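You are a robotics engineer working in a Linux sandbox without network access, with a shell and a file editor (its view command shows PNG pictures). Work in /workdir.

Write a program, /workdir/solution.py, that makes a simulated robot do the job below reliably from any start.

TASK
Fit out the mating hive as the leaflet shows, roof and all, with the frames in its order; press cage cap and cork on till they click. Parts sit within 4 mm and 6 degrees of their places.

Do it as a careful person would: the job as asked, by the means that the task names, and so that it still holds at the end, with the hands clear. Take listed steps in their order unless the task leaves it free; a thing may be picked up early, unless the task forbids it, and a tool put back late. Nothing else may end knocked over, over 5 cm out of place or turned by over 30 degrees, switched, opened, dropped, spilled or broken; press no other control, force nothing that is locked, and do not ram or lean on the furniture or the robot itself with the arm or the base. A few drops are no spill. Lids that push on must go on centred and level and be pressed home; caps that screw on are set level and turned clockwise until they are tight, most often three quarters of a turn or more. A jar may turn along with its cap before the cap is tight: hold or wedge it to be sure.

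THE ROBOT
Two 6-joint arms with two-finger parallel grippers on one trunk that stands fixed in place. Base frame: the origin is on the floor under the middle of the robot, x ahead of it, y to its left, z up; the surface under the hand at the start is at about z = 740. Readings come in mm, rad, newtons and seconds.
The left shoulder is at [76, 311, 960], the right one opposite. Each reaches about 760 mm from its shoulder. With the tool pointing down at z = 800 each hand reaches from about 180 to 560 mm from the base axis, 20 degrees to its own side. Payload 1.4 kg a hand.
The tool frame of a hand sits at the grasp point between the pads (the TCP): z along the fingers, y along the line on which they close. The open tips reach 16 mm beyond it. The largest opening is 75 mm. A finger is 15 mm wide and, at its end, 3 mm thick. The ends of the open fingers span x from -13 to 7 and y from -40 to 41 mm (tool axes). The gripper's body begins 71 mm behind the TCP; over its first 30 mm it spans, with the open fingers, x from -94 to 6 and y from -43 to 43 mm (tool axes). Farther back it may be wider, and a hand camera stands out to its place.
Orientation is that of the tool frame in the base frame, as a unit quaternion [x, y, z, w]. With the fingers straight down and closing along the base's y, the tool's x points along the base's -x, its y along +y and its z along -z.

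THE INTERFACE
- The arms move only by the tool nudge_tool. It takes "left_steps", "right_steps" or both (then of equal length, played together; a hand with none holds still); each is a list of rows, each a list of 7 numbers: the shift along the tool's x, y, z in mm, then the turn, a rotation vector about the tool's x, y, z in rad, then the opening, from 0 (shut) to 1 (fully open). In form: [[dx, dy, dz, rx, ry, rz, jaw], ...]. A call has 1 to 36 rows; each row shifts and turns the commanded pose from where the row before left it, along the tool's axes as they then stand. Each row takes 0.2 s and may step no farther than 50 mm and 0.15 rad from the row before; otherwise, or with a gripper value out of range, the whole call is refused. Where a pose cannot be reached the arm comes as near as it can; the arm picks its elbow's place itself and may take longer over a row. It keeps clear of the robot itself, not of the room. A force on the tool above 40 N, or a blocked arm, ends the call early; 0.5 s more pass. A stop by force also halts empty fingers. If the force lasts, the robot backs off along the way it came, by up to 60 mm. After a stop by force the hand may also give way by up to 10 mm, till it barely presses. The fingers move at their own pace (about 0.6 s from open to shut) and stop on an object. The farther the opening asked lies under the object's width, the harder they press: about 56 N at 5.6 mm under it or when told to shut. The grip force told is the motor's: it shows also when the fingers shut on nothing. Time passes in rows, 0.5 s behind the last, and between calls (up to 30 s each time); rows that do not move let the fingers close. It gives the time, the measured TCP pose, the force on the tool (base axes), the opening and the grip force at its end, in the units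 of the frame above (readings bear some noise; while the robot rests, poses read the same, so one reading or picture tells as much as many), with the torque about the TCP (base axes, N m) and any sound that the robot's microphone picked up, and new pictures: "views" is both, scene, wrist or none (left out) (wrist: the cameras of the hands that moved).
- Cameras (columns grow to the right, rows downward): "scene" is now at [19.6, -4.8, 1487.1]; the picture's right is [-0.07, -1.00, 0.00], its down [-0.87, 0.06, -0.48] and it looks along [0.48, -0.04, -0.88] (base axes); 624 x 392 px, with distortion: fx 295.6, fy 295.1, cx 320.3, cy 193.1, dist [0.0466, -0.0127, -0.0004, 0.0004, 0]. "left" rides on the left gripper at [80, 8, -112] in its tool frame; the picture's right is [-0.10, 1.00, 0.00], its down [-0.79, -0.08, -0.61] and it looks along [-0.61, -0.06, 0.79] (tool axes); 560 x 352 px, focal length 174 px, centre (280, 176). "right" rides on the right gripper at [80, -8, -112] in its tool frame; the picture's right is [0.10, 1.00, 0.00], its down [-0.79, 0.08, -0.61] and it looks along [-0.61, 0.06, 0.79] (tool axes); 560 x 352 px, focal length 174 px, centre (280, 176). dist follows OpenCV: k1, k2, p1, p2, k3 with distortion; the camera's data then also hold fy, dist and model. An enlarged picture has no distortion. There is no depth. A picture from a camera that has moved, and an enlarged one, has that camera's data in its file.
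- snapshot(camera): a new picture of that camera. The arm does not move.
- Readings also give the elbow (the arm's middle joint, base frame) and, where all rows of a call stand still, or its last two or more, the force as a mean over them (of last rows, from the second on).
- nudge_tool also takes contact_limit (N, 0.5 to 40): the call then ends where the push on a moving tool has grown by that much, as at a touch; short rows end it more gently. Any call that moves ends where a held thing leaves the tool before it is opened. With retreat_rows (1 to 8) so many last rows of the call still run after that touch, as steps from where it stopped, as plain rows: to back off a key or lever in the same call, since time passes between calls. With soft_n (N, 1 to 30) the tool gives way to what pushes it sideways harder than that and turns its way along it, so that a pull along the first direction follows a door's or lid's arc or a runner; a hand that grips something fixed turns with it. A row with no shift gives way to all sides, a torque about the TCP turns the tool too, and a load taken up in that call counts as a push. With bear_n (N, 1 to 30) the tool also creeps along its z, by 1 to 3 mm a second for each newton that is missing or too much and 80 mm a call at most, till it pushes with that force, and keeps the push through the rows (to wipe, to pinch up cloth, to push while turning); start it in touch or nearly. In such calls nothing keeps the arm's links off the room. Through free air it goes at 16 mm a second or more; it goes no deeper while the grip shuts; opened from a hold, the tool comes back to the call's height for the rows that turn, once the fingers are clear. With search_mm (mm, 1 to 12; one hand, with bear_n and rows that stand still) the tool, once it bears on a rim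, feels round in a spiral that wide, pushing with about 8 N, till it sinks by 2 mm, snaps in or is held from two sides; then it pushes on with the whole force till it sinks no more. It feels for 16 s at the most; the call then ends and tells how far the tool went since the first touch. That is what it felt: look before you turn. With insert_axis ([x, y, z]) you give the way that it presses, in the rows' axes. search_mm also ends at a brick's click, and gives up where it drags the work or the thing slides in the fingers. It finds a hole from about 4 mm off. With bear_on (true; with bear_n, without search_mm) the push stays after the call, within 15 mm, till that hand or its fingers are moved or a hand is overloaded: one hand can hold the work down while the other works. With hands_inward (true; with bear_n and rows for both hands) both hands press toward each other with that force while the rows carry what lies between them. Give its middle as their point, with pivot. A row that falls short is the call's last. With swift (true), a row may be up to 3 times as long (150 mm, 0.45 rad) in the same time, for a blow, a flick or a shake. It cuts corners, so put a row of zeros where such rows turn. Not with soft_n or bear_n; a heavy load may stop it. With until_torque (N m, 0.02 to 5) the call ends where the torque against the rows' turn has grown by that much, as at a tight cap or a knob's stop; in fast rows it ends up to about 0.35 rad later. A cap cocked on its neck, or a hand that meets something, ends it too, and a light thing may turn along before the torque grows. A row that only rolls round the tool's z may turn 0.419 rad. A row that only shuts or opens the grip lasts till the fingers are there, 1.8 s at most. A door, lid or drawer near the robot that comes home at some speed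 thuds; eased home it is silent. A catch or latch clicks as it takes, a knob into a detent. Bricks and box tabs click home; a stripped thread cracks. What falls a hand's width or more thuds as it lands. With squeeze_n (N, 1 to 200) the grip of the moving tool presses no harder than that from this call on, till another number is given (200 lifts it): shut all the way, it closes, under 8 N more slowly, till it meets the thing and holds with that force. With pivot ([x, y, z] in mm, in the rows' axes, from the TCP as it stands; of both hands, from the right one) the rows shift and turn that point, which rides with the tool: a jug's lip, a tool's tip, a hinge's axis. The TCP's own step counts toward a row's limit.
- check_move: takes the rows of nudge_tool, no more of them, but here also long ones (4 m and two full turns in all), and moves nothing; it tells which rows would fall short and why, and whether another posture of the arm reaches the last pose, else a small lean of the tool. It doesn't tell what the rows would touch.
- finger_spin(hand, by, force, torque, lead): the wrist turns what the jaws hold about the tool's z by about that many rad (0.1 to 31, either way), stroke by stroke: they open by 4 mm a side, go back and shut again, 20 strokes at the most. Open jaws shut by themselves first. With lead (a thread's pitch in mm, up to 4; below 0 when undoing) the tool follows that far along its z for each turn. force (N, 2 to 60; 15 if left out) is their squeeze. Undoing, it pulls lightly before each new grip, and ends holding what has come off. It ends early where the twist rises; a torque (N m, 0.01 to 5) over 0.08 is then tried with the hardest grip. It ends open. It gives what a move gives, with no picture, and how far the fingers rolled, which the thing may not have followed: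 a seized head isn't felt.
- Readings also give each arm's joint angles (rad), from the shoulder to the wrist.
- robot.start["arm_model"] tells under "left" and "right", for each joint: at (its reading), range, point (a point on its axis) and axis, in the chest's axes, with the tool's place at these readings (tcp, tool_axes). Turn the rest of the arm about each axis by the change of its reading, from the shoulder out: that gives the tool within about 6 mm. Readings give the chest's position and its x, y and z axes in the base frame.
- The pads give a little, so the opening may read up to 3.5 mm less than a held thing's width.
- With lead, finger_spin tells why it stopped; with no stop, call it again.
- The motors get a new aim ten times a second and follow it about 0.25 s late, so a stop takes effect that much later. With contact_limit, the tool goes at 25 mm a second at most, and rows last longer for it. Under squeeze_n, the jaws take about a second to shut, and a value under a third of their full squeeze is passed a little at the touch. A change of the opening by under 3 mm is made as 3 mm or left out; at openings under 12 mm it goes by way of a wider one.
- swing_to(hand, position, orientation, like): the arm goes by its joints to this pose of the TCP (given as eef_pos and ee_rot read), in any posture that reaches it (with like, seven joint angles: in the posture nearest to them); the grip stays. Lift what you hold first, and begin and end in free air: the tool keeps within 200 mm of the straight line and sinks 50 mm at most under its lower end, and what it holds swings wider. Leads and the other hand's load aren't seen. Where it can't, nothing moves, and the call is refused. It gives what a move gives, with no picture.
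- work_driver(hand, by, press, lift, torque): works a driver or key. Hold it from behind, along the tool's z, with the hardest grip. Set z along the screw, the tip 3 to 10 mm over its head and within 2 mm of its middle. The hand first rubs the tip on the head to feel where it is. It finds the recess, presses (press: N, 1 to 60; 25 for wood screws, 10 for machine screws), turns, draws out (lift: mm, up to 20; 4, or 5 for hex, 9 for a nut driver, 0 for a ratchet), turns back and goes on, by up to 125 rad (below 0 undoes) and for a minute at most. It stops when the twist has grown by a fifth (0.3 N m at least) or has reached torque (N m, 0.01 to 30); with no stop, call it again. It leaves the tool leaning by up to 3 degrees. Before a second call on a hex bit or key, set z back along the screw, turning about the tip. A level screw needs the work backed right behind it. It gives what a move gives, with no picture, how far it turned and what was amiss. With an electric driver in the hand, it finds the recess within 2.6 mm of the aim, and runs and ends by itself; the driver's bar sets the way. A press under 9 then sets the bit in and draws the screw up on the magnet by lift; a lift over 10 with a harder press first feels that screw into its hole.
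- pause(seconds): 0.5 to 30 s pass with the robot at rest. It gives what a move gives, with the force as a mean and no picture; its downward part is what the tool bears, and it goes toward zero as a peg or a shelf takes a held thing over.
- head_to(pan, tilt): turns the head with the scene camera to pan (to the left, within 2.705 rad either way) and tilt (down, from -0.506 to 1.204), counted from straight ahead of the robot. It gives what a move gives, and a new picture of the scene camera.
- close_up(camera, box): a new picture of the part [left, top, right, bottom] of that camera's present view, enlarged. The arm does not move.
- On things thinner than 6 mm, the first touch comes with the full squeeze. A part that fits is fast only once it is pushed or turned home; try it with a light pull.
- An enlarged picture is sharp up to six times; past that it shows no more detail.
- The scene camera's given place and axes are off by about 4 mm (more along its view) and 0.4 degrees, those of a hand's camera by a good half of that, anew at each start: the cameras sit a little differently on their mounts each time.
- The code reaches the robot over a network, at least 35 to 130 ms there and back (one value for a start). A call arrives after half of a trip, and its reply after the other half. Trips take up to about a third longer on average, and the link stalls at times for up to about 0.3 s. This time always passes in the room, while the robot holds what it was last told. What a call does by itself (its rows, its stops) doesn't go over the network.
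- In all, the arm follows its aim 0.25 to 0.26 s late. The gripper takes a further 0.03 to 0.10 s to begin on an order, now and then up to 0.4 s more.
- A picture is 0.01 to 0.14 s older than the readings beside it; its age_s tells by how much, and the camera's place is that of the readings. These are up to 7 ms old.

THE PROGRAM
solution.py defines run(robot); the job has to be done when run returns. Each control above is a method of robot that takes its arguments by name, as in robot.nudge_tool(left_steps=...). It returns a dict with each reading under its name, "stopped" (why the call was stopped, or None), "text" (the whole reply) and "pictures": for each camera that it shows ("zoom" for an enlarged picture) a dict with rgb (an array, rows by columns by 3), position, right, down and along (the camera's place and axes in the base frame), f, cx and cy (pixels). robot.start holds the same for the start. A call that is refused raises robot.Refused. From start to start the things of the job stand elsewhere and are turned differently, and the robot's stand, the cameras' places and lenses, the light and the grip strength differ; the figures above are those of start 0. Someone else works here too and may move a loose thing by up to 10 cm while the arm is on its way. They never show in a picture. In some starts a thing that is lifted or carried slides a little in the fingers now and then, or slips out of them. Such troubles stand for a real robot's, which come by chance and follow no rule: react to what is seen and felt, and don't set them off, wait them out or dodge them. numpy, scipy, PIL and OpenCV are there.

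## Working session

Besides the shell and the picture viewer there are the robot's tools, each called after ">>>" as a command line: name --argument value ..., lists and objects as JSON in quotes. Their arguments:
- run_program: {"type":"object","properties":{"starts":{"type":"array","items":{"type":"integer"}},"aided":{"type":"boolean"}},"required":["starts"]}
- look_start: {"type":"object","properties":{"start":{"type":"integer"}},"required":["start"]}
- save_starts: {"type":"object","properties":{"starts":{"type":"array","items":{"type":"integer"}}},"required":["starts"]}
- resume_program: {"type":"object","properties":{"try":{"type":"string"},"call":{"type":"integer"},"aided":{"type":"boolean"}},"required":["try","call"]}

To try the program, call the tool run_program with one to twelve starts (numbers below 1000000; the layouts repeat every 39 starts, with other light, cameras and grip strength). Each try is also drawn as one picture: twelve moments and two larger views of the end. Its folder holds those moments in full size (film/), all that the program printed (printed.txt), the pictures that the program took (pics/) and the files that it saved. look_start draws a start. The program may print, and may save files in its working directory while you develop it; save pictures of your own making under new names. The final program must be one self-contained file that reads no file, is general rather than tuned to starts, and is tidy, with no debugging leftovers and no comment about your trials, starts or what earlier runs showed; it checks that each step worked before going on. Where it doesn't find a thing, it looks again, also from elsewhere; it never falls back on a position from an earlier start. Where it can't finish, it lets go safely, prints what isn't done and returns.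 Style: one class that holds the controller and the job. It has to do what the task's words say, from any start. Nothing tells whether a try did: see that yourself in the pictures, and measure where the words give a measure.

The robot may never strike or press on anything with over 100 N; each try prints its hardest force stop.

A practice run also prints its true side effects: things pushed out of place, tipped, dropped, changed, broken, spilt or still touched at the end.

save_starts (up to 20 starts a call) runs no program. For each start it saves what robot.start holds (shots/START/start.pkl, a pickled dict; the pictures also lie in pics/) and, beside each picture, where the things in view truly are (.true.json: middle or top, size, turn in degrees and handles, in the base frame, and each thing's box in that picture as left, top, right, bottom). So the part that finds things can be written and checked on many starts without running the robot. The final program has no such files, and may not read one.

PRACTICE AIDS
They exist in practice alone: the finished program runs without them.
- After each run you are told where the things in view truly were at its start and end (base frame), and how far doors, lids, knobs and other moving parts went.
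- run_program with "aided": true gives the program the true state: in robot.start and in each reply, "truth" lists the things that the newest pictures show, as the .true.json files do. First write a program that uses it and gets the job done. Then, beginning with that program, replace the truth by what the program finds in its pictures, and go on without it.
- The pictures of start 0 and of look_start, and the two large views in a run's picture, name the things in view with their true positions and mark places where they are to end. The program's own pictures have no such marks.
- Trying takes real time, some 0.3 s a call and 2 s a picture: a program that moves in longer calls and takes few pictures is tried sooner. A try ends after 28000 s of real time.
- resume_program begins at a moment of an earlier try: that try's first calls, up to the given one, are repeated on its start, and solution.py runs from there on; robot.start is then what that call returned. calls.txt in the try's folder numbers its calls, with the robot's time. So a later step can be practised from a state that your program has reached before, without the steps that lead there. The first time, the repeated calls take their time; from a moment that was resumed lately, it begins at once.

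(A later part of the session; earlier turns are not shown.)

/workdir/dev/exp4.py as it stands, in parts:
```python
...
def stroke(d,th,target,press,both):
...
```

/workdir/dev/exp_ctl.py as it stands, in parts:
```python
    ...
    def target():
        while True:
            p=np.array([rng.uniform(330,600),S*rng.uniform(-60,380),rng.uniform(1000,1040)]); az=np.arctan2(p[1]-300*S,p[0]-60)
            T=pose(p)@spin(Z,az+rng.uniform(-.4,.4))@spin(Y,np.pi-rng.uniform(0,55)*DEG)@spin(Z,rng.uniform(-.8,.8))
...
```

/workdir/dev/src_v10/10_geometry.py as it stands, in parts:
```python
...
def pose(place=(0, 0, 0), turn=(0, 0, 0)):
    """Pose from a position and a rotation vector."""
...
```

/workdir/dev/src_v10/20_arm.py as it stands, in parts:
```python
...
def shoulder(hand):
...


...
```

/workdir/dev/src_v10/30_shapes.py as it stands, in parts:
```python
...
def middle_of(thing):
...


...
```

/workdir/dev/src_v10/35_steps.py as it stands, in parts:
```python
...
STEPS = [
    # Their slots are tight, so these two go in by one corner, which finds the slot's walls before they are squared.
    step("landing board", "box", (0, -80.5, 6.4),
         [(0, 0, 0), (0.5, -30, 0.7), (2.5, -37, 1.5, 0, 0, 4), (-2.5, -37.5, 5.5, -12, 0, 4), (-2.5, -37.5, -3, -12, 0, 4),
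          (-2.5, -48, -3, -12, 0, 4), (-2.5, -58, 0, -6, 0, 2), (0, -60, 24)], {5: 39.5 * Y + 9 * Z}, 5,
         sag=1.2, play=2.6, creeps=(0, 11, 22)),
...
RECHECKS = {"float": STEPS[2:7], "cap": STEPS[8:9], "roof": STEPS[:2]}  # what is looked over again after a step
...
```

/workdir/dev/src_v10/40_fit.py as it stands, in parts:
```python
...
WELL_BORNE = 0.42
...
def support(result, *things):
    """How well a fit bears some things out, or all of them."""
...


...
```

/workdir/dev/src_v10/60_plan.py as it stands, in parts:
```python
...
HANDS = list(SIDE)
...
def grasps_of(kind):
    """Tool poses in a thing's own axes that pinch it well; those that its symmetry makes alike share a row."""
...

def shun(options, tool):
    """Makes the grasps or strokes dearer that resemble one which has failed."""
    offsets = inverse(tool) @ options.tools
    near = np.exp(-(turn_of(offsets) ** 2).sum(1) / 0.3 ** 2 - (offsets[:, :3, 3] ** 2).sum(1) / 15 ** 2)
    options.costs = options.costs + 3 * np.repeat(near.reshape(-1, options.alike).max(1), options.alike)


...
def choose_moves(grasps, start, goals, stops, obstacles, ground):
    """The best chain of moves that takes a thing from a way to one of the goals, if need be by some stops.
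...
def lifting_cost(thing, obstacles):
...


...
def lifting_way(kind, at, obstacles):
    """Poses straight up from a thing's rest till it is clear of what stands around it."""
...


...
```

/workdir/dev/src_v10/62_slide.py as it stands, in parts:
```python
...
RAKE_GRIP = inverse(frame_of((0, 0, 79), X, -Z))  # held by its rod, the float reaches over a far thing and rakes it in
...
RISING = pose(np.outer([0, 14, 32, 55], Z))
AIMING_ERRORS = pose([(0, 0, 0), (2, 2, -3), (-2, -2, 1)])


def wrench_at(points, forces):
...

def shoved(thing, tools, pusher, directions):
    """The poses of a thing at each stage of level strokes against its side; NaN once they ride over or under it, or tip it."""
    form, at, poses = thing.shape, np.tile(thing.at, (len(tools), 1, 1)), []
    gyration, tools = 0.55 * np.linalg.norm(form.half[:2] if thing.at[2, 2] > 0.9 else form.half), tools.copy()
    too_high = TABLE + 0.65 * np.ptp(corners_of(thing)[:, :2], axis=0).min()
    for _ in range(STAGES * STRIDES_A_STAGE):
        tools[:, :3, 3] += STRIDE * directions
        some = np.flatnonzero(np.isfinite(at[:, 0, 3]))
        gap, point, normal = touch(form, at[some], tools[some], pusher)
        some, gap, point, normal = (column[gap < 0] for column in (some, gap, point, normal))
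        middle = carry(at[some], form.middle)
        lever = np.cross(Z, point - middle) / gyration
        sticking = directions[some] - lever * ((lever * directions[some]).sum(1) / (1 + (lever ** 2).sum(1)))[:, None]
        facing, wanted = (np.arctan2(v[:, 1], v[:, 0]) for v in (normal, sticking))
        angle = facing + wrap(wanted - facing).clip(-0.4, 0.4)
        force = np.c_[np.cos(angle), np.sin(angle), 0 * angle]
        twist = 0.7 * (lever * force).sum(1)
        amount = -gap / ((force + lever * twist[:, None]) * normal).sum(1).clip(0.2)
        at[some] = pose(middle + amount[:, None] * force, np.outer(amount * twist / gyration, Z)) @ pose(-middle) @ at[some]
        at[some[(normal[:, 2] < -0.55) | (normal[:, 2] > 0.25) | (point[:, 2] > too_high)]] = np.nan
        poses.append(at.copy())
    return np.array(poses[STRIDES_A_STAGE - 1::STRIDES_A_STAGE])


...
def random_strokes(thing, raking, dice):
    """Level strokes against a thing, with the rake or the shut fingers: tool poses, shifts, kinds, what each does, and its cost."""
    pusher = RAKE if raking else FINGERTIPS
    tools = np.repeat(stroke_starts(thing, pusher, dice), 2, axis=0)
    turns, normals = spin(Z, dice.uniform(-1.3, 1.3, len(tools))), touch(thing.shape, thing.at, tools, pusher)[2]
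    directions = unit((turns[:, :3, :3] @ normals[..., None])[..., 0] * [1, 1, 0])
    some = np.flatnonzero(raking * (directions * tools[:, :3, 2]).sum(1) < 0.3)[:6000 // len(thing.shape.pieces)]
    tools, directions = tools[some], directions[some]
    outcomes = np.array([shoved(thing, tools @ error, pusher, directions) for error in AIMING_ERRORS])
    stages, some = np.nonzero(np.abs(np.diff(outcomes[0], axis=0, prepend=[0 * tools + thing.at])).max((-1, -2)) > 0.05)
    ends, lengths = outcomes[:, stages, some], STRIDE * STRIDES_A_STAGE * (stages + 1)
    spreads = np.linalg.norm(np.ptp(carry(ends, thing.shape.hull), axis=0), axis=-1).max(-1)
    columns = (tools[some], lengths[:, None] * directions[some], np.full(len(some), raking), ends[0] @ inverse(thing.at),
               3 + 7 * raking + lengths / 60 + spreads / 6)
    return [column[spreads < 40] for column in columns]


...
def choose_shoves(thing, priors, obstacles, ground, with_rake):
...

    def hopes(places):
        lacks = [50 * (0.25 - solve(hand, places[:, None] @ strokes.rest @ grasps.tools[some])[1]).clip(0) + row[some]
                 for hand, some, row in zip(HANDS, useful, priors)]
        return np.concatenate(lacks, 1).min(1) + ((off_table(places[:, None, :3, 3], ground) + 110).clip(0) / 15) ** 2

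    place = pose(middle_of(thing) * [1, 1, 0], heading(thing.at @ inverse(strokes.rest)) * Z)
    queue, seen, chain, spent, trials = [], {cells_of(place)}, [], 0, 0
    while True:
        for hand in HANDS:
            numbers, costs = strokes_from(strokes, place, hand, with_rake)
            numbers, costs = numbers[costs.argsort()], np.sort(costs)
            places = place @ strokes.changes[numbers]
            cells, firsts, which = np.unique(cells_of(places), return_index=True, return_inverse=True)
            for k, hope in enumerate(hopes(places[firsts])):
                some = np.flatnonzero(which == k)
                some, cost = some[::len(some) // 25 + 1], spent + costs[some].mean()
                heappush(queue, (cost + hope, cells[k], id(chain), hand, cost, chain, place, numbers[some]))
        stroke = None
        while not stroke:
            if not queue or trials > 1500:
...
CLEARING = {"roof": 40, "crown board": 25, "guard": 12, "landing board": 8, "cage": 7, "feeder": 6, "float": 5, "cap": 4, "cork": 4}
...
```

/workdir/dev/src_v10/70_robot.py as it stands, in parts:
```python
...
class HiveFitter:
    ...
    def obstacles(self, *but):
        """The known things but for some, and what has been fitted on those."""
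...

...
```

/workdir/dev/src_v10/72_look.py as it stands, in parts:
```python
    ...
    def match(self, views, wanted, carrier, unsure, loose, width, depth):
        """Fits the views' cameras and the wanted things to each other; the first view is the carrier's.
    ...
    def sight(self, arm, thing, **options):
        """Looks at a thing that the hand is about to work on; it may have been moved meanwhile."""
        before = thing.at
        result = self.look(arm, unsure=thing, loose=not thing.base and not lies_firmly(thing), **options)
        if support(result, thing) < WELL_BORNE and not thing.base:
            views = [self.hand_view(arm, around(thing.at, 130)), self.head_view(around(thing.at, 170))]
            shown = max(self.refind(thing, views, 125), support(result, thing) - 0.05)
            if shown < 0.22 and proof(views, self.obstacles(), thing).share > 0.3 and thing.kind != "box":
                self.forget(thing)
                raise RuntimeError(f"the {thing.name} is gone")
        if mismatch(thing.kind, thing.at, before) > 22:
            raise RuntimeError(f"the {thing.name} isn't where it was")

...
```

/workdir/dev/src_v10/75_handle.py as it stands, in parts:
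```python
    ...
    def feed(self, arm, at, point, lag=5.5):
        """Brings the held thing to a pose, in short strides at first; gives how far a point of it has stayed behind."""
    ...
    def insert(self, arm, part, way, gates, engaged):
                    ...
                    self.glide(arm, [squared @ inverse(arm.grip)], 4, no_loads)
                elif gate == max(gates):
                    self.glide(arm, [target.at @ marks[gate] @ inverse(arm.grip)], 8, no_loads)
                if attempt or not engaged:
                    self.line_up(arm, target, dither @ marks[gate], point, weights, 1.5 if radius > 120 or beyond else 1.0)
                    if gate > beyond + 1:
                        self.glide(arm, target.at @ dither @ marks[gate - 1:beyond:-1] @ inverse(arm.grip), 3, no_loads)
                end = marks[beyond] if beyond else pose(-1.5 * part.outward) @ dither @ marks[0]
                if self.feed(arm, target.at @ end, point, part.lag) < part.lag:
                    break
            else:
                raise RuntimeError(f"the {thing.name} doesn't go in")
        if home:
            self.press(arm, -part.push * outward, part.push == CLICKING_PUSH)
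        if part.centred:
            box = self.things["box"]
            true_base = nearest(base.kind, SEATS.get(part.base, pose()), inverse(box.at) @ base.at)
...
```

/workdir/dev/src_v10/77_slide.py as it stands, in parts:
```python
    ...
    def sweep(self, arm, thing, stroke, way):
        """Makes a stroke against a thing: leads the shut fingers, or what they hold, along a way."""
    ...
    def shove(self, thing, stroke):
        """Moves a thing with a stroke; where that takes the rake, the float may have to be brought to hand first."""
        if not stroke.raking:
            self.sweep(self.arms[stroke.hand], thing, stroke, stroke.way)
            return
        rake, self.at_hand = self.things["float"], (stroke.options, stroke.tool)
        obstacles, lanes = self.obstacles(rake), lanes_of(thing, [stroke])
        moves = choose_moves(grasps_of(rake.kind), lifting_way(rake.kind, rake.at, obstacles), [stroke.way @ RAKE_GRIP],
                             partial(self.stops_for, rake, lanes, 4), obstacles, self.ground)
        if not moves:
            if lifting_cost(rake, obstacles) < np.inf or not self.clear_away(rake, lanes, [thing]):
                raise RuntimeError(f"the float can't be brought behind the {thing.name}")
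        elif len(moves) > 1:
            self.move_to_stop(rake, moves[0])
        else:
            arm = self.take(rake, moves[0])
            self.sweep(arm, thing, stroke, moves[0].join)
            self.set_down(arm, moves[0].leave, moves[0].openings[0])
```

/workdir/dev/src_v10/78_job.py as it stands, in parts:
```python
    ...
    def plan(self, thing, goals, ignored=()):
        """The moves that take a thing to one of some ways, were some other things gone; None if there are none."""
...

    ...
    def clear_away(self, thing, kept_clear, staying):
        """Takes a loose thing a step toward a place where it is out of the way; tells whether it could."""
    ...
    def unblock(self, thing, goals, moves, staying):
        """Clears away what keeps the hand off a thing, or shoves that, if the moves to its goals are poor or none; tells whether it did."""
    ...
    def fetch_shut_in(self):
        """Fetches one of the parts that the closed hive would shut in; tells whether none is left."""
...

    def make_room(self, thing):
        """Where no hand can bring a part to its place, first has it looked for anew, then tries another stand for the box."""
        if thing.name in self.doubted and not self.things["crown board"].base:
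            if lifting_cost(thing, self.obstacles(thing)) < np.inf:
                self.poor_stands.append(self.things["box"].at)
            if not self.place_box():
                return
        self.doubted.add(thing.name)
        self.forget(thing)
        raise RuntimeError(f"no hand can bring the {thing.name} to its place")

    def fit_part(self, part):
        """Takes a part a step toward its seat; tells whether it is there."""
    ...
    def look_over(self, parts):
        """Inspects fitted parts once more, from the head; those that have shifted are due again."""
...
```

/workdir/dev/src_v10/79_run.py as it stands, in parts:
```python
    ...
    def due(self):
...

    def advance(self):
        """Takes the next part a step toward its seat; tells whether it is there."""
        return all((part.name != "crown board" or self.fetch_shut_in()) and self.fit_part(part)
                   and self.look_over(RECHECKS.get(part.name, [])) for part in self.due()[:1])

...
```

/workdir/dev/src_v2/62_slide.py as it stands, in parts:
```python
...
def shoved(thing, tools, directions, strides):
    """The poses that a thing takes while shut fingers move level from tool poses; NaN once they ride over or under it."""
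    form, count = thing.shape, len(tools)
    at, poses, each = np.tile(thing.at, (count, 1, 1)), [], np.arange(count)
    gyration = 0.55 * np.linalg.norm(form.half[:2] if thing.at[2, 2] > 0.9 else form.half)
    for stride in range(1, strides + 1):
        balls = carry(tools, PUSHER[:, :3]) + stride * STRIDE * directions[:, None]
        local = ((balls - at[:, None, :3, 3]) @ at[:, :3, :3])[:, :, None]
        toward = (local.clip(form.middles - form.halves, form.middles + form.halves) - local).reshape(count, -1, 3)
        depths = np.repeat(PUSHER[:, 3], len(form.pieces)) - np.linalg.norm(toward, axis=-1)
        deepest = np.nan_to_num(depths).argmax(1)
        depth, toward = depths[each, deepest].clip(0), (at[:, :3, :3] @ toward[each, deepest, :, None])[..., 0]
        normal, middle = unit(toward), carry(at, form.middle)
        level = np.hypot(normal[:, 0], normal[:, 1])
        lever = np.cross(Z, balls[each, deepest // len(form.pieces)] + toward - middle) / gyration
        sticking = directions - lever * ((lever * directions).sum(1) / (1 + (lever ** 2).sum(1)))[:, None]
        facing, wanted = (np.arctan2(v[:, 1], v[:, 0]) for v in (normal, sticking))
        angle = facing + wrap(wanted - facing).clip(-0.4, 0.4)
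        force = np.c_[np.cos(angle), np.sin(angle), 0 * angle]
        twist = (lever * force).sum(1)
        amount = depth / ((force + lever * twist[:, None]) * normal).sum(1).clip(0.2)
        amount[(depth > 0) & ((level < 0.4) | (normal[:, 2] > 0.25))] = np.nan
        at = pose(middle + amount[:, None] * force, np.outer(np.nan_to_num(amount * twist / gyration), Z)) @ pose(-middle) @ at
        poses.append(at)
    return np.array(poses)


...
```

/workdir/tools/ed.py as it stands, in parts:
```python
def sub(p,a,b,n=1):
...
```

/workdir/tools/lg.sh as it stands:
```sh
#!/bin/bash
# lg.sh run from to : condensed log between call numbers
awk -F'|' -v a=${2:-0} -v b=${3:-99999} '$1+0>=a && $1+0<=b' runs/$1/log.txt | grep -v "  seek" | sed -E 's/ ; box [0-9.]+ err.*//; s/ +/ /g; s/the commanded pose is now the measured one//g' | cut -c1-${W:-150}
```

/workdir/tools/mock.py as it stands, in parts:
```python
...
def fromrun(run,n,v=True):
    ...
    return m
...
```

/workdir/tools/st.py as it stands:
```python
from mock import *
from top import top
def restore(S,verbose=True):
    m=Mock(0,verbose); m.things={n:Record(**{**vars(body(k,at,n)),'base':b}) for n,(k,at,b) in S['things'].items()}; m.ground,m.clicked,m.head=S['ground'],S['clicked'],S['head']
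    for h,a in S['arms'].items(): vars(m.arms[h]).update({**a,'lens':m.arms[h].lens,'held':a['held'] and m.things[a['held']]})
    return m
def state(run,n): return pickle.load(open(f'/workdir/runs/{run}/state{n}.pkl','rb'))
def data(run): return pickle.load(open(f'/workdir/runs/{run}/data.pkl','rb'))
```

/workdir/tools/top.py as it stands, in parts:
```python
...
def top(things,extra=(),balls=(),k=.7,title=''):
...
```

```bash
cd /workdir/tools && export OMP_NUM_THREADS=1 && python3 lk.py 0.9 034_start126:391,393,601,1378; sed -n 1,261p ../src/40_fit.py | sed -n 120,261p
```

```text
    keep = ((np.abs(far.min(0) - np.linalg.norm(points - eye, axis=1)) < 1) & (who == owners).any(0)
            & (((normal[0] * normal[1]).sum(1) < 0.85) | (paint[0] != paint[1]) | (np.abs(far[0] - far[1]) > 2)))
    points, across = points[keep], across[keep]
    pixels, depth = project(view, points)
    flat = across @ view.at[:3, :2]
    push = across * (view.f / depth / np.linalg.norm(flat, axis=1))[:, None]
    return Record(points=points, tangents=unit(tangents[keep]), owner=owners[keep], pixels=pixels, across=unit(flat),
                  scale=view.f / depth, slopes=np.c_[push, np.cross(points, push)], paint=paint[:, keep],
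                  normal=normal[:, keep], outward=np.diff(1.0 * (who != owners), axis=0)[0, keep])


def edge_weight(marks, before, after, strength):
    """How much a step in tone looks like the edge that the outline expects there."""
    wanted, spreads = tone_of(marks.paint, marks.normal)[:, :, None], PAINT_SPREADS[marks.paint][:, :, None]
    step, seen = wanted[1] - wanted[0], (after - before) * [1, 3, 3]
    misfit = np.log1p((((np.array([before, after]) - wanted) / (spreads + 0.15 * np.abs(step))) ** 2).mean(-1)).sum(0)
    step = step * [1, 3, 3]
    alike = (seen * step).sum(-1) / (np.linalg.norm(seen, axis=-1) + 0.03) / (np.linalg.norm(step, axis=-1) + 0.15)
    return 1 / (1 + np.exp(4.1 - 8 * strength / (strength + 0.1) + 0.8 * misfit - 1.3 * alike))


def crossings(view, marks, reach):
    """For each outline point the likeliest edges across it within reach: offsets (px) and weights."""
    offsets = np.arange(-reach - 4, reach + 5)
    line = marks.pixels[:, None] + offsets[:, None] * marks.across[:, None]
    aside = marks.across[:, None, ::-1] * [-1.5, 1.5]
    colour = sum(sample(view.image, line + k * aside) for k in (-1, 0, 1)) / 3
    rise = (colour[:, 2:] - colour[:, :-2]) / (cv2.blur(colour, (5, 1))[:, 1:-1] + 8)
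    strength = np.linalg.norm(rise @ TONES.T * [1, 1.5, 1.5], axis=2)
    left, middle, right = strength[:, 2:-4], strength[:, 3:-3], strength[:, 4:-2]
    tone = tones(colour) - view.table
    weight = edge_weight(marks, tone[:, 2:-6], tone[:, 6:-2], middle) * ((middle >= left) & (middle > right))
    best = np.argsort(-weight, axis=1)[:, :3 + reach // 10]
    places = offsets[4:-4] + (0.5 * (left - right) / np.minimum(left - 2 * middle + right, -1e-6)).clip(-1, 1)
    return np.take_along_axis(places, best, 1), np.take_along_axis(weight, best, 1)


def agree(slopes, places, weights, blur, worth, start, guesses):
    """Refines guesses for the unknowns till the outline lies on edges; gives the best and its covariance."""
    def pull(values, width):
        return weights * np.exp(-0.5 * ((places - (values @ slopes.T)[..., None]) / width[:, None]) ** 2)

    def merit(values, width):
        return np.log(0.1 + pull(values, width).sum(-1)) @ worth - 0.5 * ((start + values) ** 2).sum(-1)

    spread = np.sqrt(np.mean(((guesses - guesses[0]) @ slopes.T) ** 2))
    wide = np.clip(spread / 4, 2, 7)
    values = guesses[np.argsort(-merit(guesses, np.hypot(blur, wide)))[:12]]
    values[-1] = guesses[0]
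    for extra in wide * np.array([1, 0.85, 0.7, 0.55, 0.4, 0.3, 0.2, 0.1, 0, 0, 0]):
        width = np.hypot(blur, extra)
        pulls = pull(values, width)
        share = worth / width ** 2 / (0.1 + pulls.sum(-1))
        stiffness = (slopes.T * (share * pulls.sum(-1))[:, None]) @ slopes + np.eye(len(start))
        values = np.linalg.solve(stiffness, (share * (pulls * places).sum(-1) @ slopes - start)[..., None])[..., 0]
    best = merit(values, blur).argmax()
    return values[best], np.linalg.inv(stiffness[best]), pull(values[best], 1.5 * blur).max(-1)


def fit(views, bodies, wanted, play, stages=(0, 1, 2)):
    """Moves bodies and cameras till the wanted bodies' outlines lie on the edges in the views.

    play lists what may move together, and by which twists (one standard deviation each); later stages search
    more narrowly. Each body may also look a little fatter or thinner than its shape. Gives the amounts of the
    twists, their covariance, and for each wanted body's name how well it is borne out (0 to 1) and by how many points.
    """
    numbers = [number for number, thing in enumerate(bodies) if among(thing, wanted)]
    count = sum(twists.shape[1] for _, twists in play) + len(numbers)
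    movers, column = {}, 0
    for members, twists in play:
        for member in members:
            moves = movers.setdefault(id(member), (member, member.at, np.zeros((6, count))))[2]
            moves[:, column:column + twists.shape[1]] = twists
        column += twists.shape[1]

    def moves_of(member):
        return movers[id(member)][2] if id(member) in movers else np.zeros((6, count))

    body_moves = np.array([moves_of(thing) for thing in bodies])
    amounts, covariance, dice = np.zeros(count), np.eye(count), np.random.default_rng(0)
    owners = support = np.zeros(0)
    for stage in stages if wanted else ():
        rows = []
        for view in views:
            marks = outline(view, bodies, wanted, 220 if stage else 110)
            if len(marks.points):
                slopes = np.einsum("nt,ntk->nk", marks.slopes, body_moves[marks.owner] - moves_of(view))
                slopes[:, column:] = (SWELLING * marks.outward * marks.scale)[:, None] * np.equal.outer(marks.owner, numbers)
                spread = np.percentile(np.linalg.norm(slopes, axis=1), 90)
                rows.append((view, marks, slopes, np.clip(2.2 * spread / 4 ** stage, 6, 70)))
        if not rows:
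            break
        reach = int(max(row[3] for row in rows))
        places, weights = (np.concatenate(column) for column in zip(*[crossings(v, m, reach) for v, m, _, _ in rows]))
        slopes, owners = np.concatenate([row[2] for row in rows]), np.concatenate([row[1].owner for row in rows])
        places -= slopes[:, column:] @ amounts[column:, None]
        blur = np.hypot(0.7, 0.4 * np.concatenate([row[1].scale for row in rows]))
        guesses = dice.normal(size=((700, 60, 12)[stage], count)) / 4 ** stage
        guesses[0] = 0
        step, covariance, support = agree(slopes.astype(np.float32), places.astype(np.float32), weights, blur,
                                          np.full(len(blur), 0.25), amounts, guesses.astype(np.float32))
        amounts = amounts + step
        for member, start, moves in movers.values():
            member.at = motion(moves @ amounts) @ start
    borne = {bodies[n].name: (support[owners == n].sum() / max((owners == n).sum(), 1), int((owners == n).sum())) for n in numbers}
    return Record(amounts=amounts, covariance=covariance, borne=borne)


def support(result, *things):
    """How well a fit bears some things out, or all of them."""
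    shares, counts = np.reshape([result.borne[thing.name] for thing in things] or list(result.borne.values()), (-1, 2)).T
    return shares @ counts / (counts.sum() + 8)


def around(at, reach):
    return at[:3, 3] + reach * np.r_[np.eye(3), -np.eye(3)]


def box_around(view, points, least, most):
    """The part of a view to enlarge, within limits, so that it shows some points."""
    pixels = project(view, points)[0].clip(0, view.size)
    half = view.size / 2 * np.clip((1.15 * np.ptp(pixels, axis=0) / view.size).max(), 1 / most, 1 / least)
    middle = ((pixels.min(0) + pixels.max(0)) / 2).clip(half, view.size - half)
    return np.r_[middle - half, middle + half].round().astype(int).tolist()


def stitch(pictures):
    """One picture from enlarged parts of the same view."""
    f = np.mean([p["f"] for p in pictures])
    low = np.min([-f / p["f"] * np.array([p["cx"], p["cy"]]) for p in pictures], axis=0)
    high = np.max([f / p["f"] * (np.array(p["rgb"].shape[1::-1]) - [p["cx"], p["cy"]]) for p in pictures], axis=0)
    size = tuple(int(v) for v in high - low)
    total, weights = np.zeros((*size[::-1], 3), np.float32), np.full((*size[::-1], 1), 1e-9, np.float32)
    for p in pictures:
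        k = f / p["f"]
        warp = np.array([[k, 0, k * (0.5 - p["cx"]) - low[0] - 0.5], [0, k, k * (0.5 - p["cy"]) - low[1] - 0.5]])
        weight = cv2.warpAffine(np.ones(p["rgb"].shape[:2], np.float32), warp, size, borderValue=1e-6)[..., None]
        total += weight * cv2.warpAffine(p["rgb"], warp, size, flags=cv2.INTER_CUBIC, borderMode=cv2.BORDER_REPLICATE)
        weights += weight
    return {**pictures[0], "rgb": total / weights, "f": f, "cx": -low[0], "cy": -low[1]}

Traceback (most recent call last):
  File "/workdir/tools/lk.py", line 24, in <module>
    L=LL[int(n)]
      ~~^^^^^^^^
KeyError: 601
```

View /tmp/m.png

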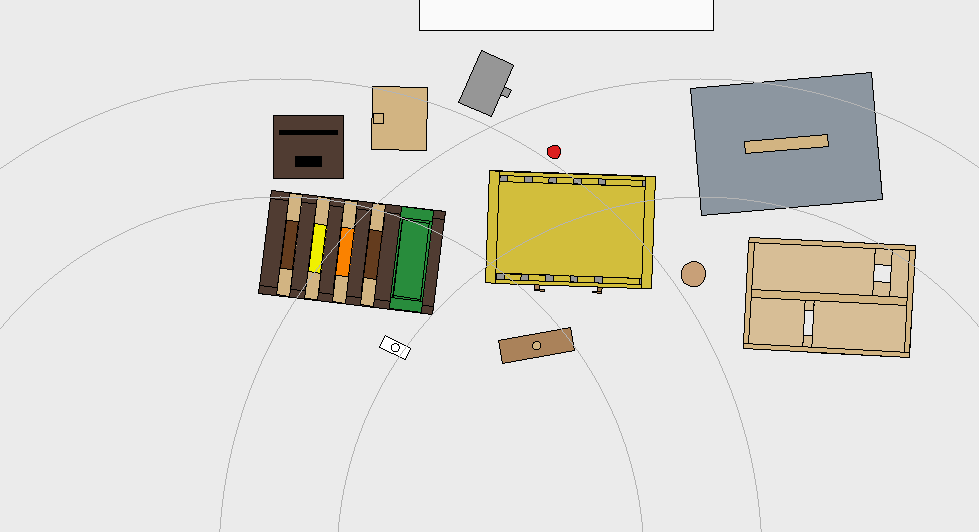

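```bash
cd /workdir/tools && export OMP_NUM_THREADS=1 && W=130 ; grep -E "^(59[7-9]|60[0-6]|137[3-9]|138[0-2])\|" ../runs/034_start126/log.txt | cut -c1-130; python3 lk.py 0.9 034_start126:391,393,599,1380
```

```text
597|1294   look r [0.3 0.3 0.3]  0.62  landi 0.64 rel[0.7 -0.9 -0.1] tilt 2/1 TRUE[0.1 -88 6.5] y2
597|1294 RESULT landing board False [0.6 -8.2 0.2] [0 0 1.8]
597|1294 PINCH landing board right cost 5.3 open [40 40] tool [0 -30 32] z [0 0 -10] at [359 66 759]
599|1297   look r [0.7 1.8 0.9]  0.67  landi 0.30 rel[-0.6 -1 -0.1] tilt 2/1 TRUE[0.1 -88 6.5] y2
601|1297   refind landing board 0.12 [0 0 0 0 0 0] rel[-0.6 -1 -0.1] tilt 2/1 TRUE[0.1 -88 6.5] y2
603|1302   settle 3.1>0.6/1
604|1302   look r [0 0.8 -1]  0.48  landi 0.00 rel[-0.8 -1.2 -0.1] tilt 2/1 TRUE[0.1 -88 6.5] y2
606|1302   refind landing board 0.14 [0 0 0 0 0 0] rel[-0.8 -1.2 -0.1] tilt 2/1 TRUE[0.1 -88 6.5] y2
1373|2354   look r [0.6 0.5 2.8]  0.55  landi 0.57 rel[-1.2 -1.5 -0.1] tilt 2/1 TRUE[-0.1 -88.7 6.5] y0
1373|2354 RESULT landing board False [-2.2 -9.5 0.2] [0 0 -0.4]
1373|2354 PINCH landing board left cost 38.9 open [40 40] tool [0 -30 32] z [0 0 -10] at [411 75 759]
1376|2367   look l [-1.5 -0.5 -1.6]  0.58  landi 0.00 rel[-1.2 -1.5 -0.1] tilt 2/1 TRUE[-0.1 -88.7 6.5] y0
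1378|2367   refind landing board 0.00 [0 0 0 0 0 0] rel[-1.2 -1.5 -0.1] tilt 2/1 TRUE[-0.1 -88.7 6.5] y0
1380|2370   look l [-0.1 -0.2 -0.7]  0.45  landi 0.00 rel[-1.3 -1.5 -0.1] tilt 2/1 TRUE[-0.1 -88.7 6.5] y0
1382|2370   refind landing board 0.52 [62 92 0 0 0 -175] rel[94.2 -57.1 -0.1] tilt 2/1 TRUE[-0.1 -88.7 6.5] y0
1382|2370   opening 39.9
1382|2370 TROUBLE the landing board isn't where it was
```

View /tmp/m.png

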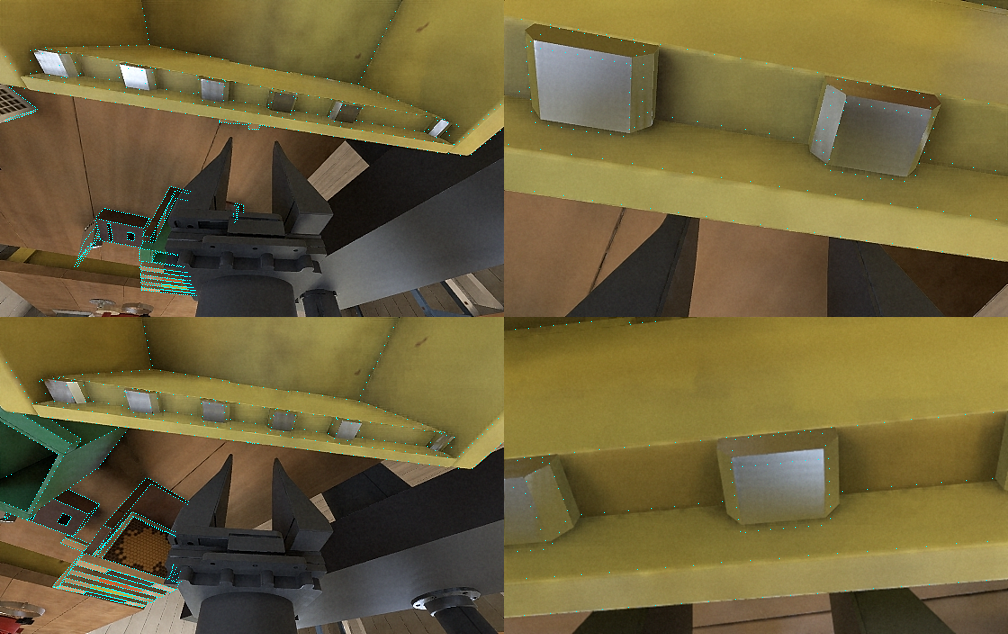

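```bash
cd /workdir && W=150 tools/lg.sh 034_start118 100 200 | grep -E "SHOVE|STOP|PINCH|TROUBLE"; cd tools; export OMP_NUM_THREADS=1; cat shv.py; python3 - <<'E'
from mock import *
from top import top
ims=[]
for run,n in (('034_start118',102),('034_start118',199),('034_start133',1086),('034_start122',1003)):
    m=fromrun(run,n); ims.append(top(m.things.values(),k=.45,title=run+' %d'%n))
cv2.imwrite('/tmp/m.png',np.vstack([np.hstack(ims[:2]),np.hstack(ims[2:])]))
E
```

```text
102|423 SHOVE landing board right rake [-28 -45 0] [-58]
102|423 STOP float [390 200 740]
102|423 PINCH float left cost 5.9 open [37 37] tool [0 0 79] z [2 0 -10] at [473 502 782]
131|471 SHOVE landing board right rake [-28 -45 0] [-58]
131|471 STOP float [510 -580 740]
131|471 PINCH float right cost 11.0 open [37 37] tool [0 1 79] z [3 5 -8] at [383 200 782]
161|532 SHOVE landing board right rake [-28 -45 0] [-58]
161|532 PINCH float right cost 27.1 open [37 37] tool [-1 2 88] z [2 1 -10] at [509 -581 782]
176|561 TROUBLE the right arm doesn't reach
199|584 SHOVE landing board right rake [-28 -45 0] [-58]
199|584 TROUBLE the float can't be brought behind the landing board
from mock import *
from top import top
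def desc(ch): return ' '.join('%s%s%.0f/%.0f'%(a.hand[0],'R' if a.raking else 'S',np.linalg.norm((a.way[-1]-a.way[0])[:3,3]),diff(a.poses[0],a.poses[-1])[5]) if hasattr(a,'poses') else 'move%s%.0f'%(a.hand[0],a.cost) for a in ch)
if __name__=='__main__':
  name=sys.argv[1]; ims=[]
  for k in map(int,sys.argv[2:]):
    m=Mock(k); g=m.things[name]; ign=[t for t in m.things.values() if t is not g and (t.kind in CLEARING or t.kind=='box')]
    for t in ign: del m.things[t.name]
    m.things['box']=body('box',pose((400,-500,740)))
    goals=m.stops_for(g) if 0 else free_stops(g.kind,rests_of(g.kind)[0],m.obstacles(g),[],m.ground)
    t=time.time(); r=m.plan(g,goals) or m.plan_shoves(g,goals); print(k,'%.0fs'%(time.time()-t),r and desc(r),flush=True)
    ims.append(top(m.obstacles(),extra=[body(g.kind,a.poses[-1]) for a in r or [] if hasattr(a,'poses')],k=.36,title=str(k)))
  mont(ims,'/tmp/m.png',3)
```

View /tmp/m.png

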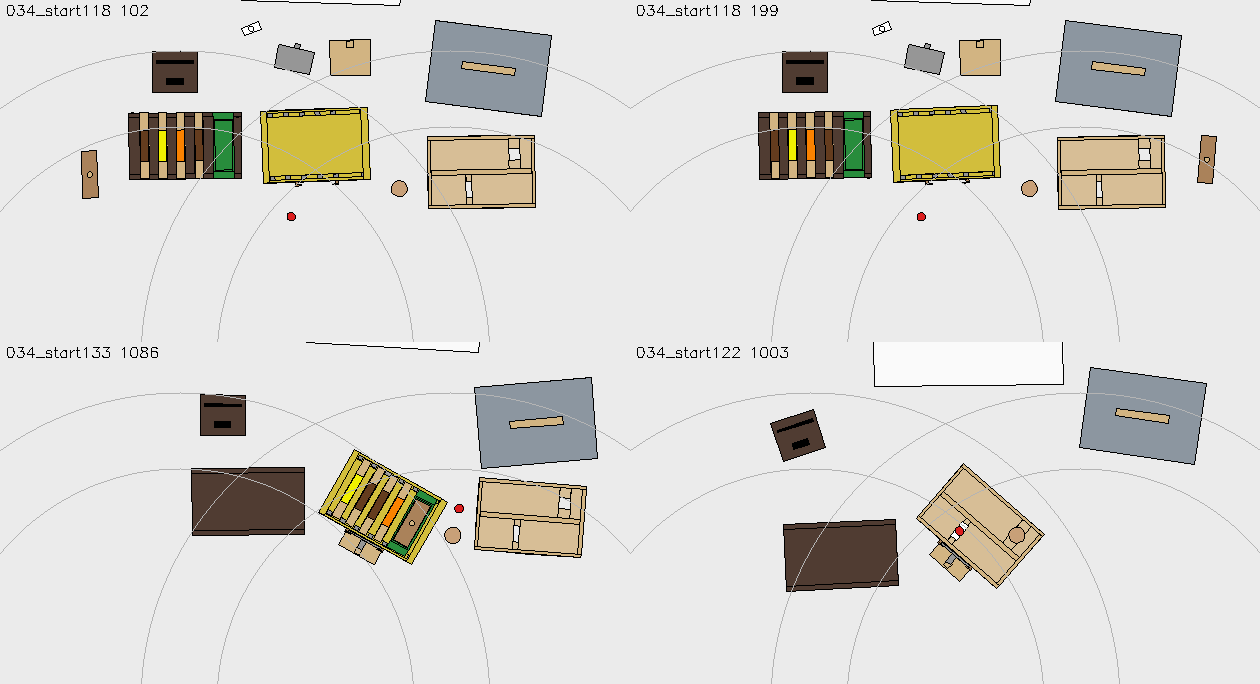

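```bash
cd /workdir/tools; export OMP_NUM_THREADS=1; grep -n "cage" ../runs/034_start133/log.txt | cut -c1-200 | head -12; python3 - <<'E'
from mock import *
for n in (38,304,337,1086,1157):
    m=fromrun('034_start133',n); c=m.things['cage']; print(n,middle_of(c).round(),c.at[:3,2].round(2),c.base,m.ground[:,2].round())
E
```

```text
13:9|8   seek cap 0.69 err[-6.2 -6.2 0] ; landing b 0.62 err[-6.1 -5 0] ; float 0.58 err[-7.6 -4.2 0] ; cork 0.56 err[-5.7 -5.6 0] ; ?guard 0.27 err[99.7 -39.7 1.3] tilt 60/60 ; ?cage 0.19 err[143.6 5
16:13|38   seek guard 0.60 err[-5.6 -5.4 1.3] tilt 60/60 ; ?cage 0.18 err[127.7 583 0.5]
19:18|59   seek ?cage 0.19 err[143.6 588.4 0.5]
21:22|74   seek ?cage 0.18 err[141.8 587.2 3.6] tilt 0/16
23:25|107   seek ?cage 0.20 err[313.1 505.9 -3.1] tilt 0/103
25:28|139   seek ?cage 0.27 err[370.3 472.7 -1] tilt 0/153
27:31|162   seek ?cage 0.29 err[321.2 467.8 -9.2] tilt 0/95
29:34|195   seek ?cage 0.28 err[354.4 474.9 -1] tilt 0/153
31:37|213   seek cage 0.30 err[360 336.2 -1] tilt 0/153
466:1157|1832 TROUBLE no hand can bring the cage to its place
468:1169|1843   seek ?cage 0.56 err[-5.2 -4.8 0.5]
470:1172|1853   seek cage 0.60 err[-5.2 -4.9 0.5]
38 [1093.  255.  775.] [-0.43  0.17 -0.89] None [-1077.  -496.   351.  -820.]
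304 [1093.  255.  775.] [-0.43  0.17 -0.89] None [-1077.  -496.   351.  -820.]
337 [1093.  255.  775.] [-0.43  0.17 -0.89] None [-1077.  -496.   351.  -820.]
1086 [1093.  255.  775.] [-0.43  0.17 -0.89] None [-1077.  -496.   351.  -820.]
1157 [1093.  255.  775.] [-0.43  0.17 -0.89] None [-1077.  -496.   351.  -820.]
```

```bash
cd /workdir; python3 - <<'E'
import glob,re,numpy as np,collections
acc=[];
for f in sorted(glob.glob('runs/03[0-4]_*/log.txt')+glob.glob('runs/02[6-9]_*/log.txt')):
    sv=0
    for l in open(f):
        if 'SURVEY' in l: sv+=1
        if ' seek ' in l:
            for it in l.split(' seek ')[1].split(' ; '):
                m=re.match(r'(\??)([a-z ]+?) (\d\.\d\d) (?:err|rel)\[([^\]]*)\](.*)',it.strip())
                if m and m[2][:4] in('cap','cork','land','floa','cage','guar'):
                    e=np.linalg.norm([float(x) for x in m[4].split()]); acc.append((f.split('/')[1],sv,m[1]=='?',m[2],float(m[3]),e,m[5]))
for first in (1,0):
    A=[a for a in acc if (a[1]==1)==first]
    t=np.array([a[4] for a in A if a[5]<15]); fl=np.array([a[4] for a in A if a[5]>=15])
    print('first' if first else 'later','true',len(t),np.histogram(t,np.arange(0.1,.9,.05))[0],'\n   false',len(fl),np.histogram(fl,np.arange(0.1,.9,.05))[0])
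print([ (a[0],a[3],a[4],round(a[5])) for a in acc if not a[2] and a[5]>=15])
print([ (a[0],a[1],a[3],a[4],round(a[5])) for a in acc if not a[2] and a[5]<15 and a[4]<.46])
E
```

```text
first true 401 [  0   2   5   8  10  18  16  51  70 107  49  29  22   7   7] 
   false 86 [ 5 34 22 15  5  1  1  2  0  0  0  0  0  0  0]
later true 243 [28 58 43 13  7  4 14 12 18 20 16  1  2  0  7] 
   false 185 [15 48 88 19  9  3  0  0  1  0  1  0  0  0  0]
[('028_start20', 'float', 0.29, 152), ('028_start20', 'float', 0.31, 191), ('028_start20', 'float', 0.31, 191), ('028_start20', 'float', 0.31, 191), ('028_start9', 'guard', 0.33, 399), ('029_start9', 'guard', 0.31, 726), ('030_start9', 'guard', 0.47, 19), ('032_start87', 'guard', 0.45, 23), ('034_start126', 'guard', 0.48, 43), ('034_start126', 'guard', 0.61, 26), ('034_start133', 'cage', 0.3, 493)]
[('027_start2', 1, 'cork', 0.39, 5), ('028_start2', 1, 'cork', 0.38, 5), ('029_start0', 1, 'cork', 0.43, 2), ('030_start0', 2, 'landing b', 0.35, 2), ('030_start13', 1, 'cork', 0.3, 2), ('030_start21', 9, 'float', 0.43, 2), ('030_start5', 5, 'landing b', 0.43, 7), ('032_start91', 1, 'cork', 0.45, 11), ('033_start35', 1, 'cork', 0.45, 7), ('034_start118', 1, 'cage', 0.43, 2)]
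```

```bash
cd /workdir && python3 - <<'E'
import sys; sys.path[:0]=['/workdir/tools','/workdir']
from ed import *
# shove model
sub('62_slide.py','''AIMING_ERRORS = pose([(0, 0, 0), (2, 2, -3), (-2, -2, 1)])
''','''AIMING_ERRORS = pose([(0, 0, 0), (2, 2, -3), (-2, -2, 1)])
GYRATIONS = (0.8, 0.72, 0.9)  # how far out a thing may rub on the table, as a share of the way to its corners
''')
sub('62_slide.py','def shoved(thing, tools, pusher, directions):','def shoved(thing, tools, pusher, directions, gyration):')
sub('62_slide.py','gyration, tools = 0.55 * np.linalg.norm(','gyration, tools = gyration * np.linalg.norm(')
sub('62_slide.py','twist = 0.7 * (lever * force).sum(1)','twist = (lever * force).sum(1)')
sub('62_slide.py','''    outcomes = np.array([shoved(thing, tools @ error, pusher, directions) for error in AIMING_ERRORS])''',
'''    outcomes = np.array([shoved(thing, tools @ error, pusher, directions, gyration)
                         for error, gyration in zip(AIMING_ERRORS, GYRATIONS)])''')
sub('62_slide.py','''    def hopes(places):''','''    def remoteness(places):
        return np.min([np.linalg.norm(places[..., :3, 3] - shoulder(hand), axis=-1) for hand in HANDS], axis=0).clip(620)

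    def hopes(places):''')
sub('62_slide.py','''            numbers, costs = numbers[costs.argsort()], np.sort(costs)
''','''            costs += (remoteness(place @ strokes.changes[numbers]) - remoteness(place)).clip(0) / 10
            numbers, costs = numbers[costs.argsort()], np.sort(costs)
''')
# rake
sub('77_slide.py','''        moves = choose_moves(grasps_of(rake.kind), lifting_way(rake.kind, rake.at, obstacles), [stroke.way @ RAKE_GRIP],
''','''        backward = np.r_[RISING[-1:] @ stroke.way[-1], stroke.way[::-1]] @ RAKE_GRIP
        moves = choose_moves(grasps_of(rake.kind), lifting_way(rake.kind, rake.at, obstacles), [backward],
''')
sub('77_slide.py','''            if lifting_cost(rake, obstacles) < np.inf or not self.clear_away(rake, lanes, [thing]):
                raise RuntimeError(f"the float can't be brought behind the {thing.name}")
''','''            if lifting_cost(rake, obstacles) < np.inf or not self.clear_away(rake, lanes, [thing]):
                shun(stroke.options, stroke.tool, 15)
''')
sub('77_slide.py','self.sweep(arm, thing, stroke, moves[0].join)','self.sweep(arm, thing, stroke, moves[0].join[:0:-1])')
sub('60_plan.py','def shun(options, tool):','def shun(options, tool, cost=3):')
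sub('60_plan.py','options.costs + 3 * np.repeat','options.costs + cost * np.repeat')
# preparation
sub('78_job.py','''    def make_room(self, thing):''','''    def provide(self):
        """While the float can still serve as a rake, brings the last parts to hand; tells whether they all are."""
        box = self.things["box"]
        for part in (part for part in STEPS if part.name in ("crown board", "roof")):
            thing, goals = self.things[part.name], [box.at @ part.way]
            loose = [other for other in self.obstacles(thing) if other.kind in CLEARING and not other.base]
            if not thing.base and not self.plan(thing, goals, loose) and self.unblock(thing, goals, None, [box]):
                return False
        return self.fetch_shut_in()

    def make_room(self, thing):''')
sub('79_run.py','''        return all((part.name != "crown board" or self.fetch_shut_in()) and self.fit_part(part)
                   and self.look_over(RECHECKS.get(part.name, [])) for part in self.due()[:1])''',
'''        for part in self.due()[:1]:
            ready = {"float": self.provide, "crown board": self.fetch_shut_in}.get(part.name, lambda: True)
            return ready() and self.fit_part(part) and self.look_over(RECHECKS.get(part.name, []))
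        return True''')
# insertion: well inside, a lag is friction
sub('75_handle.py','''                if self.feed(arm, target.at @ end, point, part.lag) < part.lag:''',
'''                if self.feed(arm, target.at @ end, point, part.lag) < max(part.lag, home * (not beyond) * part.depth / 4):''')
# hidden things are not searched for anew
sub('72_look.py','''        if support(result, thing) < WELL_BORNE and not thing.base:
            views''','''        hidden = support(result) > WELL_BORNE and result.borne[thing.name][1] < 25 and self.is_covered(result.views[0], thing)
        if support(result, thing) < WELL_BORNE and not thing.base and not hidden:
            views''')
E
sed -n 1,120p src/40_fit.py
```

```text
# ---------------------------------------------------------------- fitting shapes to pictures

TONES = np.array([[0.33, 0.45, 0.22], [1.0, -1.0, 0.0], [0.25, 0.35, -0.6]])  # from the logs of red, green, blue
WELL_BORNE = 0.42
SWELLING = 0.3
TABLE_TONE = np.array([4.55, 0.32, 0.34])
PAINT_TONES, PAINT_SPREADS = np.split(np.array(list(COLOURS.values())), 2, axis=1)


def tones(colours):
    return np.log(colours.clip(0) + 8) @ TONES.T


def tone_of(paint, normal):
    return PAINT_TONES[paint] + (1 - normal[..., 2:].clip(0)) * SIDE_SHADE


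def camera_pose(picture):
    return frame_of(picture["position"], np.array(picture["down"]), np.array(picture["along"]))


def view_of(picture, at, blind=()):
    """A picture from a camera pose; blind lists the balls that hide parts of it."""
    blind = np.reshape(blind, (-1, 4))
    return Record(at=at, f=picture["f"], centre=np.array([picture["cx"], picture["cy"]]) - 0.5,
                  size=np.array(picture["rgb"].shape[1::-1]), table=TABLE_TONE,
                  blind=blind[np.linalg.norm(blind[:, :3] - at[:3, 3], axis=1) > 65],
                  image=cv2.GaussianBlur(picture["rgb"].astype(np.float32), (0, 0), 0.7))


def balance(view, usual):
    """The table's tone in a view: the commonest one near the usual one."""
    spots = np.array(list(product(np.arange(260, 860, 12), np.arange(-560, 560, 12), [TABLE])))
    seen = tones(sample(view.image, project(view, spots[in_sight(view, spots)])[0]))
    tone = usual
    for _ in range(8):
        weights = np.exp(-0.5 * (((seen - tone) / [0.25, 0.035, 0.035]) ** 2).sum(1))
        tone = (weights @ seen + 40 * usual) / (weights.sum() + 40)
    return tone


def project(view, points):
    """Pixels and depths of points."""
    local = carry(inverse(view.at), points)
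    return view.centre + view.f * local[..., :2] / local[..., 2:].clip(1), local[..., 2]


def rays_of(view, pixels):
    return unit(np.c_[(pixels - view.centre) / view.f, np.ones(len(pixels))]) @ view.at[:3, :3].T


def sample(image, pixels):
    flat = pixels.reshape(-1, 2).astype(np.float32)
    rows = np.pad(flat, ((0, 1024 - len(flat) % 1024), (0, 0))).reshape(-1, 1024, 2)
    values = cv2.remap(image, rows, None, cv2.INTER_LINEAR, borderMode=cv2.BORDER_REPLICATE)
    return values.reshape(-1, *image.shape[2:])[:len(flat)].reshape(pixels.shape[:-1] + image.shape[2:])


def cast(eye, rays, bodies):
    """What unit rays from an eye meet first: distance, number of the body (-1 for none), paint and normal."""
    count = len(rays)
    far, who, paint, normal = np.full(count, 1e5), np.full(count, -1), np.zeros(count, int), np.tile(Z, (count, 1))
    for number, thing in enumerate(bodies):
        origin, local = carry(inverse(thing.at), eye), rays @ thing.at[:3, :3]
        offsets = thing.shape.middles - origin
        beyond = (offsets ** 2).sum(1) - (thing.shape.halves ** 2).sum(1)
        close = (offsets @ local.T > np.sqrt(beyond.clip(0))[:, None]) | (beyond < 0)[:, None]
        for index in np.flatnonzero(close.any(1)):
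            part, which = thing.shape.pieces[index], np.flatnonzero(close[index])
            slope = local[which] @ part.planes[:, :3].T + 1e-12
            cuts = -(part.planes[:, :3] @ origin + part.planes[:, 3]) / slope
            entries = np.where(slope < 0, cuts, -1e9)
            entry = entries.max(1)
            hit = (entry > 1) & (entry < np.minimum(np.where(slope < 0, 1e9, cuts).min(1), far[which]))
            which = which[hit]
            far[which], who[which], paint[which] = entry[hit], number, part.paint
            normal[which] = part.planes[entries[hit].argmax(1), :3] @ thing.at[:3, :3].T
    return far, who, paint, normal


def in_sight(view, points, border=4):
    """Whether points lie in the picture and behind none of its blind balls."""
    pixels, depth = project(view, points)
    offsets, middles = points - view.at[:3, 3], view.blind[:, :3] - view.at[:3, 3]
    along = unit(offsets) @ middles.T
    hidden = (((middles ** 2).sum(1) - along ** 2 < view.blind[:, 3] ** 2) & (along > 0)
              & (along < np.linalg.norm(offsets, axis=-1, keepdims=True) + view.blind[:, 3]))
    return (depth > 25) & ((pixels > border) & (pixels < view.size - border)).all(-1) & ~hidden.any(-1)


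def in_the_dark(points, bodies):
    """Whether points lie deep in the feeder, where nothing can be made out."""
    return np.any([(np.abs(carry(inverse(thing.at), points) - 30 * Z) < (20, 55, 32)).all(-1)
                   for thing in bodies if thing.kind == "feeder"], axis=0)


def outline(view, bodies, wanted, points_each=220):
    """Points on those edges of the wanted bodies that should show, with what lies to both sides of each."""
    eye, points, tangents, owners = view.at[:3, 3], [], [], []
    for number, thing in enumerate(bodies):
        if not among(thing, wanted):
            continue
        edges = thing.shape.edges
        facing = np.einsum("ek,efk->ef", carry(inverse(thing.at), eye) - edges[:, 0], edges[:, 2:]) > 0
        sharp = (edges[:, 2] * edges[:, 3]).sum(1) < 0.7
        ends = carry(thing.at, edges[(facing.sum(1) == 1) | (facing.all(1) & sharp), :2])
        lengths = np.linalg.norm(np.diff(project(view, ends)[0], axis=1)[:, 0], axis=1).clip(0, 900)
        step = np.clip(lengths.sum() / points_each / 2, 2.5, 14)
        marks, bounds = np.arange(step / 2, lengths.sum(), step), np.cumsum(lengths)
        edge = np.searchsorted(bounds, marks)
        tangent = ends[edge, 1] - ends[edge, 0]
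        points.append(ends[edge, 1] - tangent * ((bounds[edge] - marks) / lengths[edge])[:, None])
        tangents.append(tangent)
        owners.append(np.full(len(edge), number))
    keep = in_sight(view, np.concatenate(points)) & ~in_the_dark(np.concatenate(points), bodies)
    points, tangents, owners = (np.concatenate(rows)[keep] for rows in (points, tangents, owners))
    across = unit(np.cross(points - eye, tangents))
    rays = unit(np.r_[points - 0.06 * across, points + 0.06 * across] - eye)
    far, who, paint, normal = (v.reshape(2, len(points), *v.shape[1:]) for v in cast(eye, rays, bodies))
    keep = ((np.abs(far.min(0) - np.linalg.norm(points - eye, axis=1)) < 1) & (who == owners).any(0)
```

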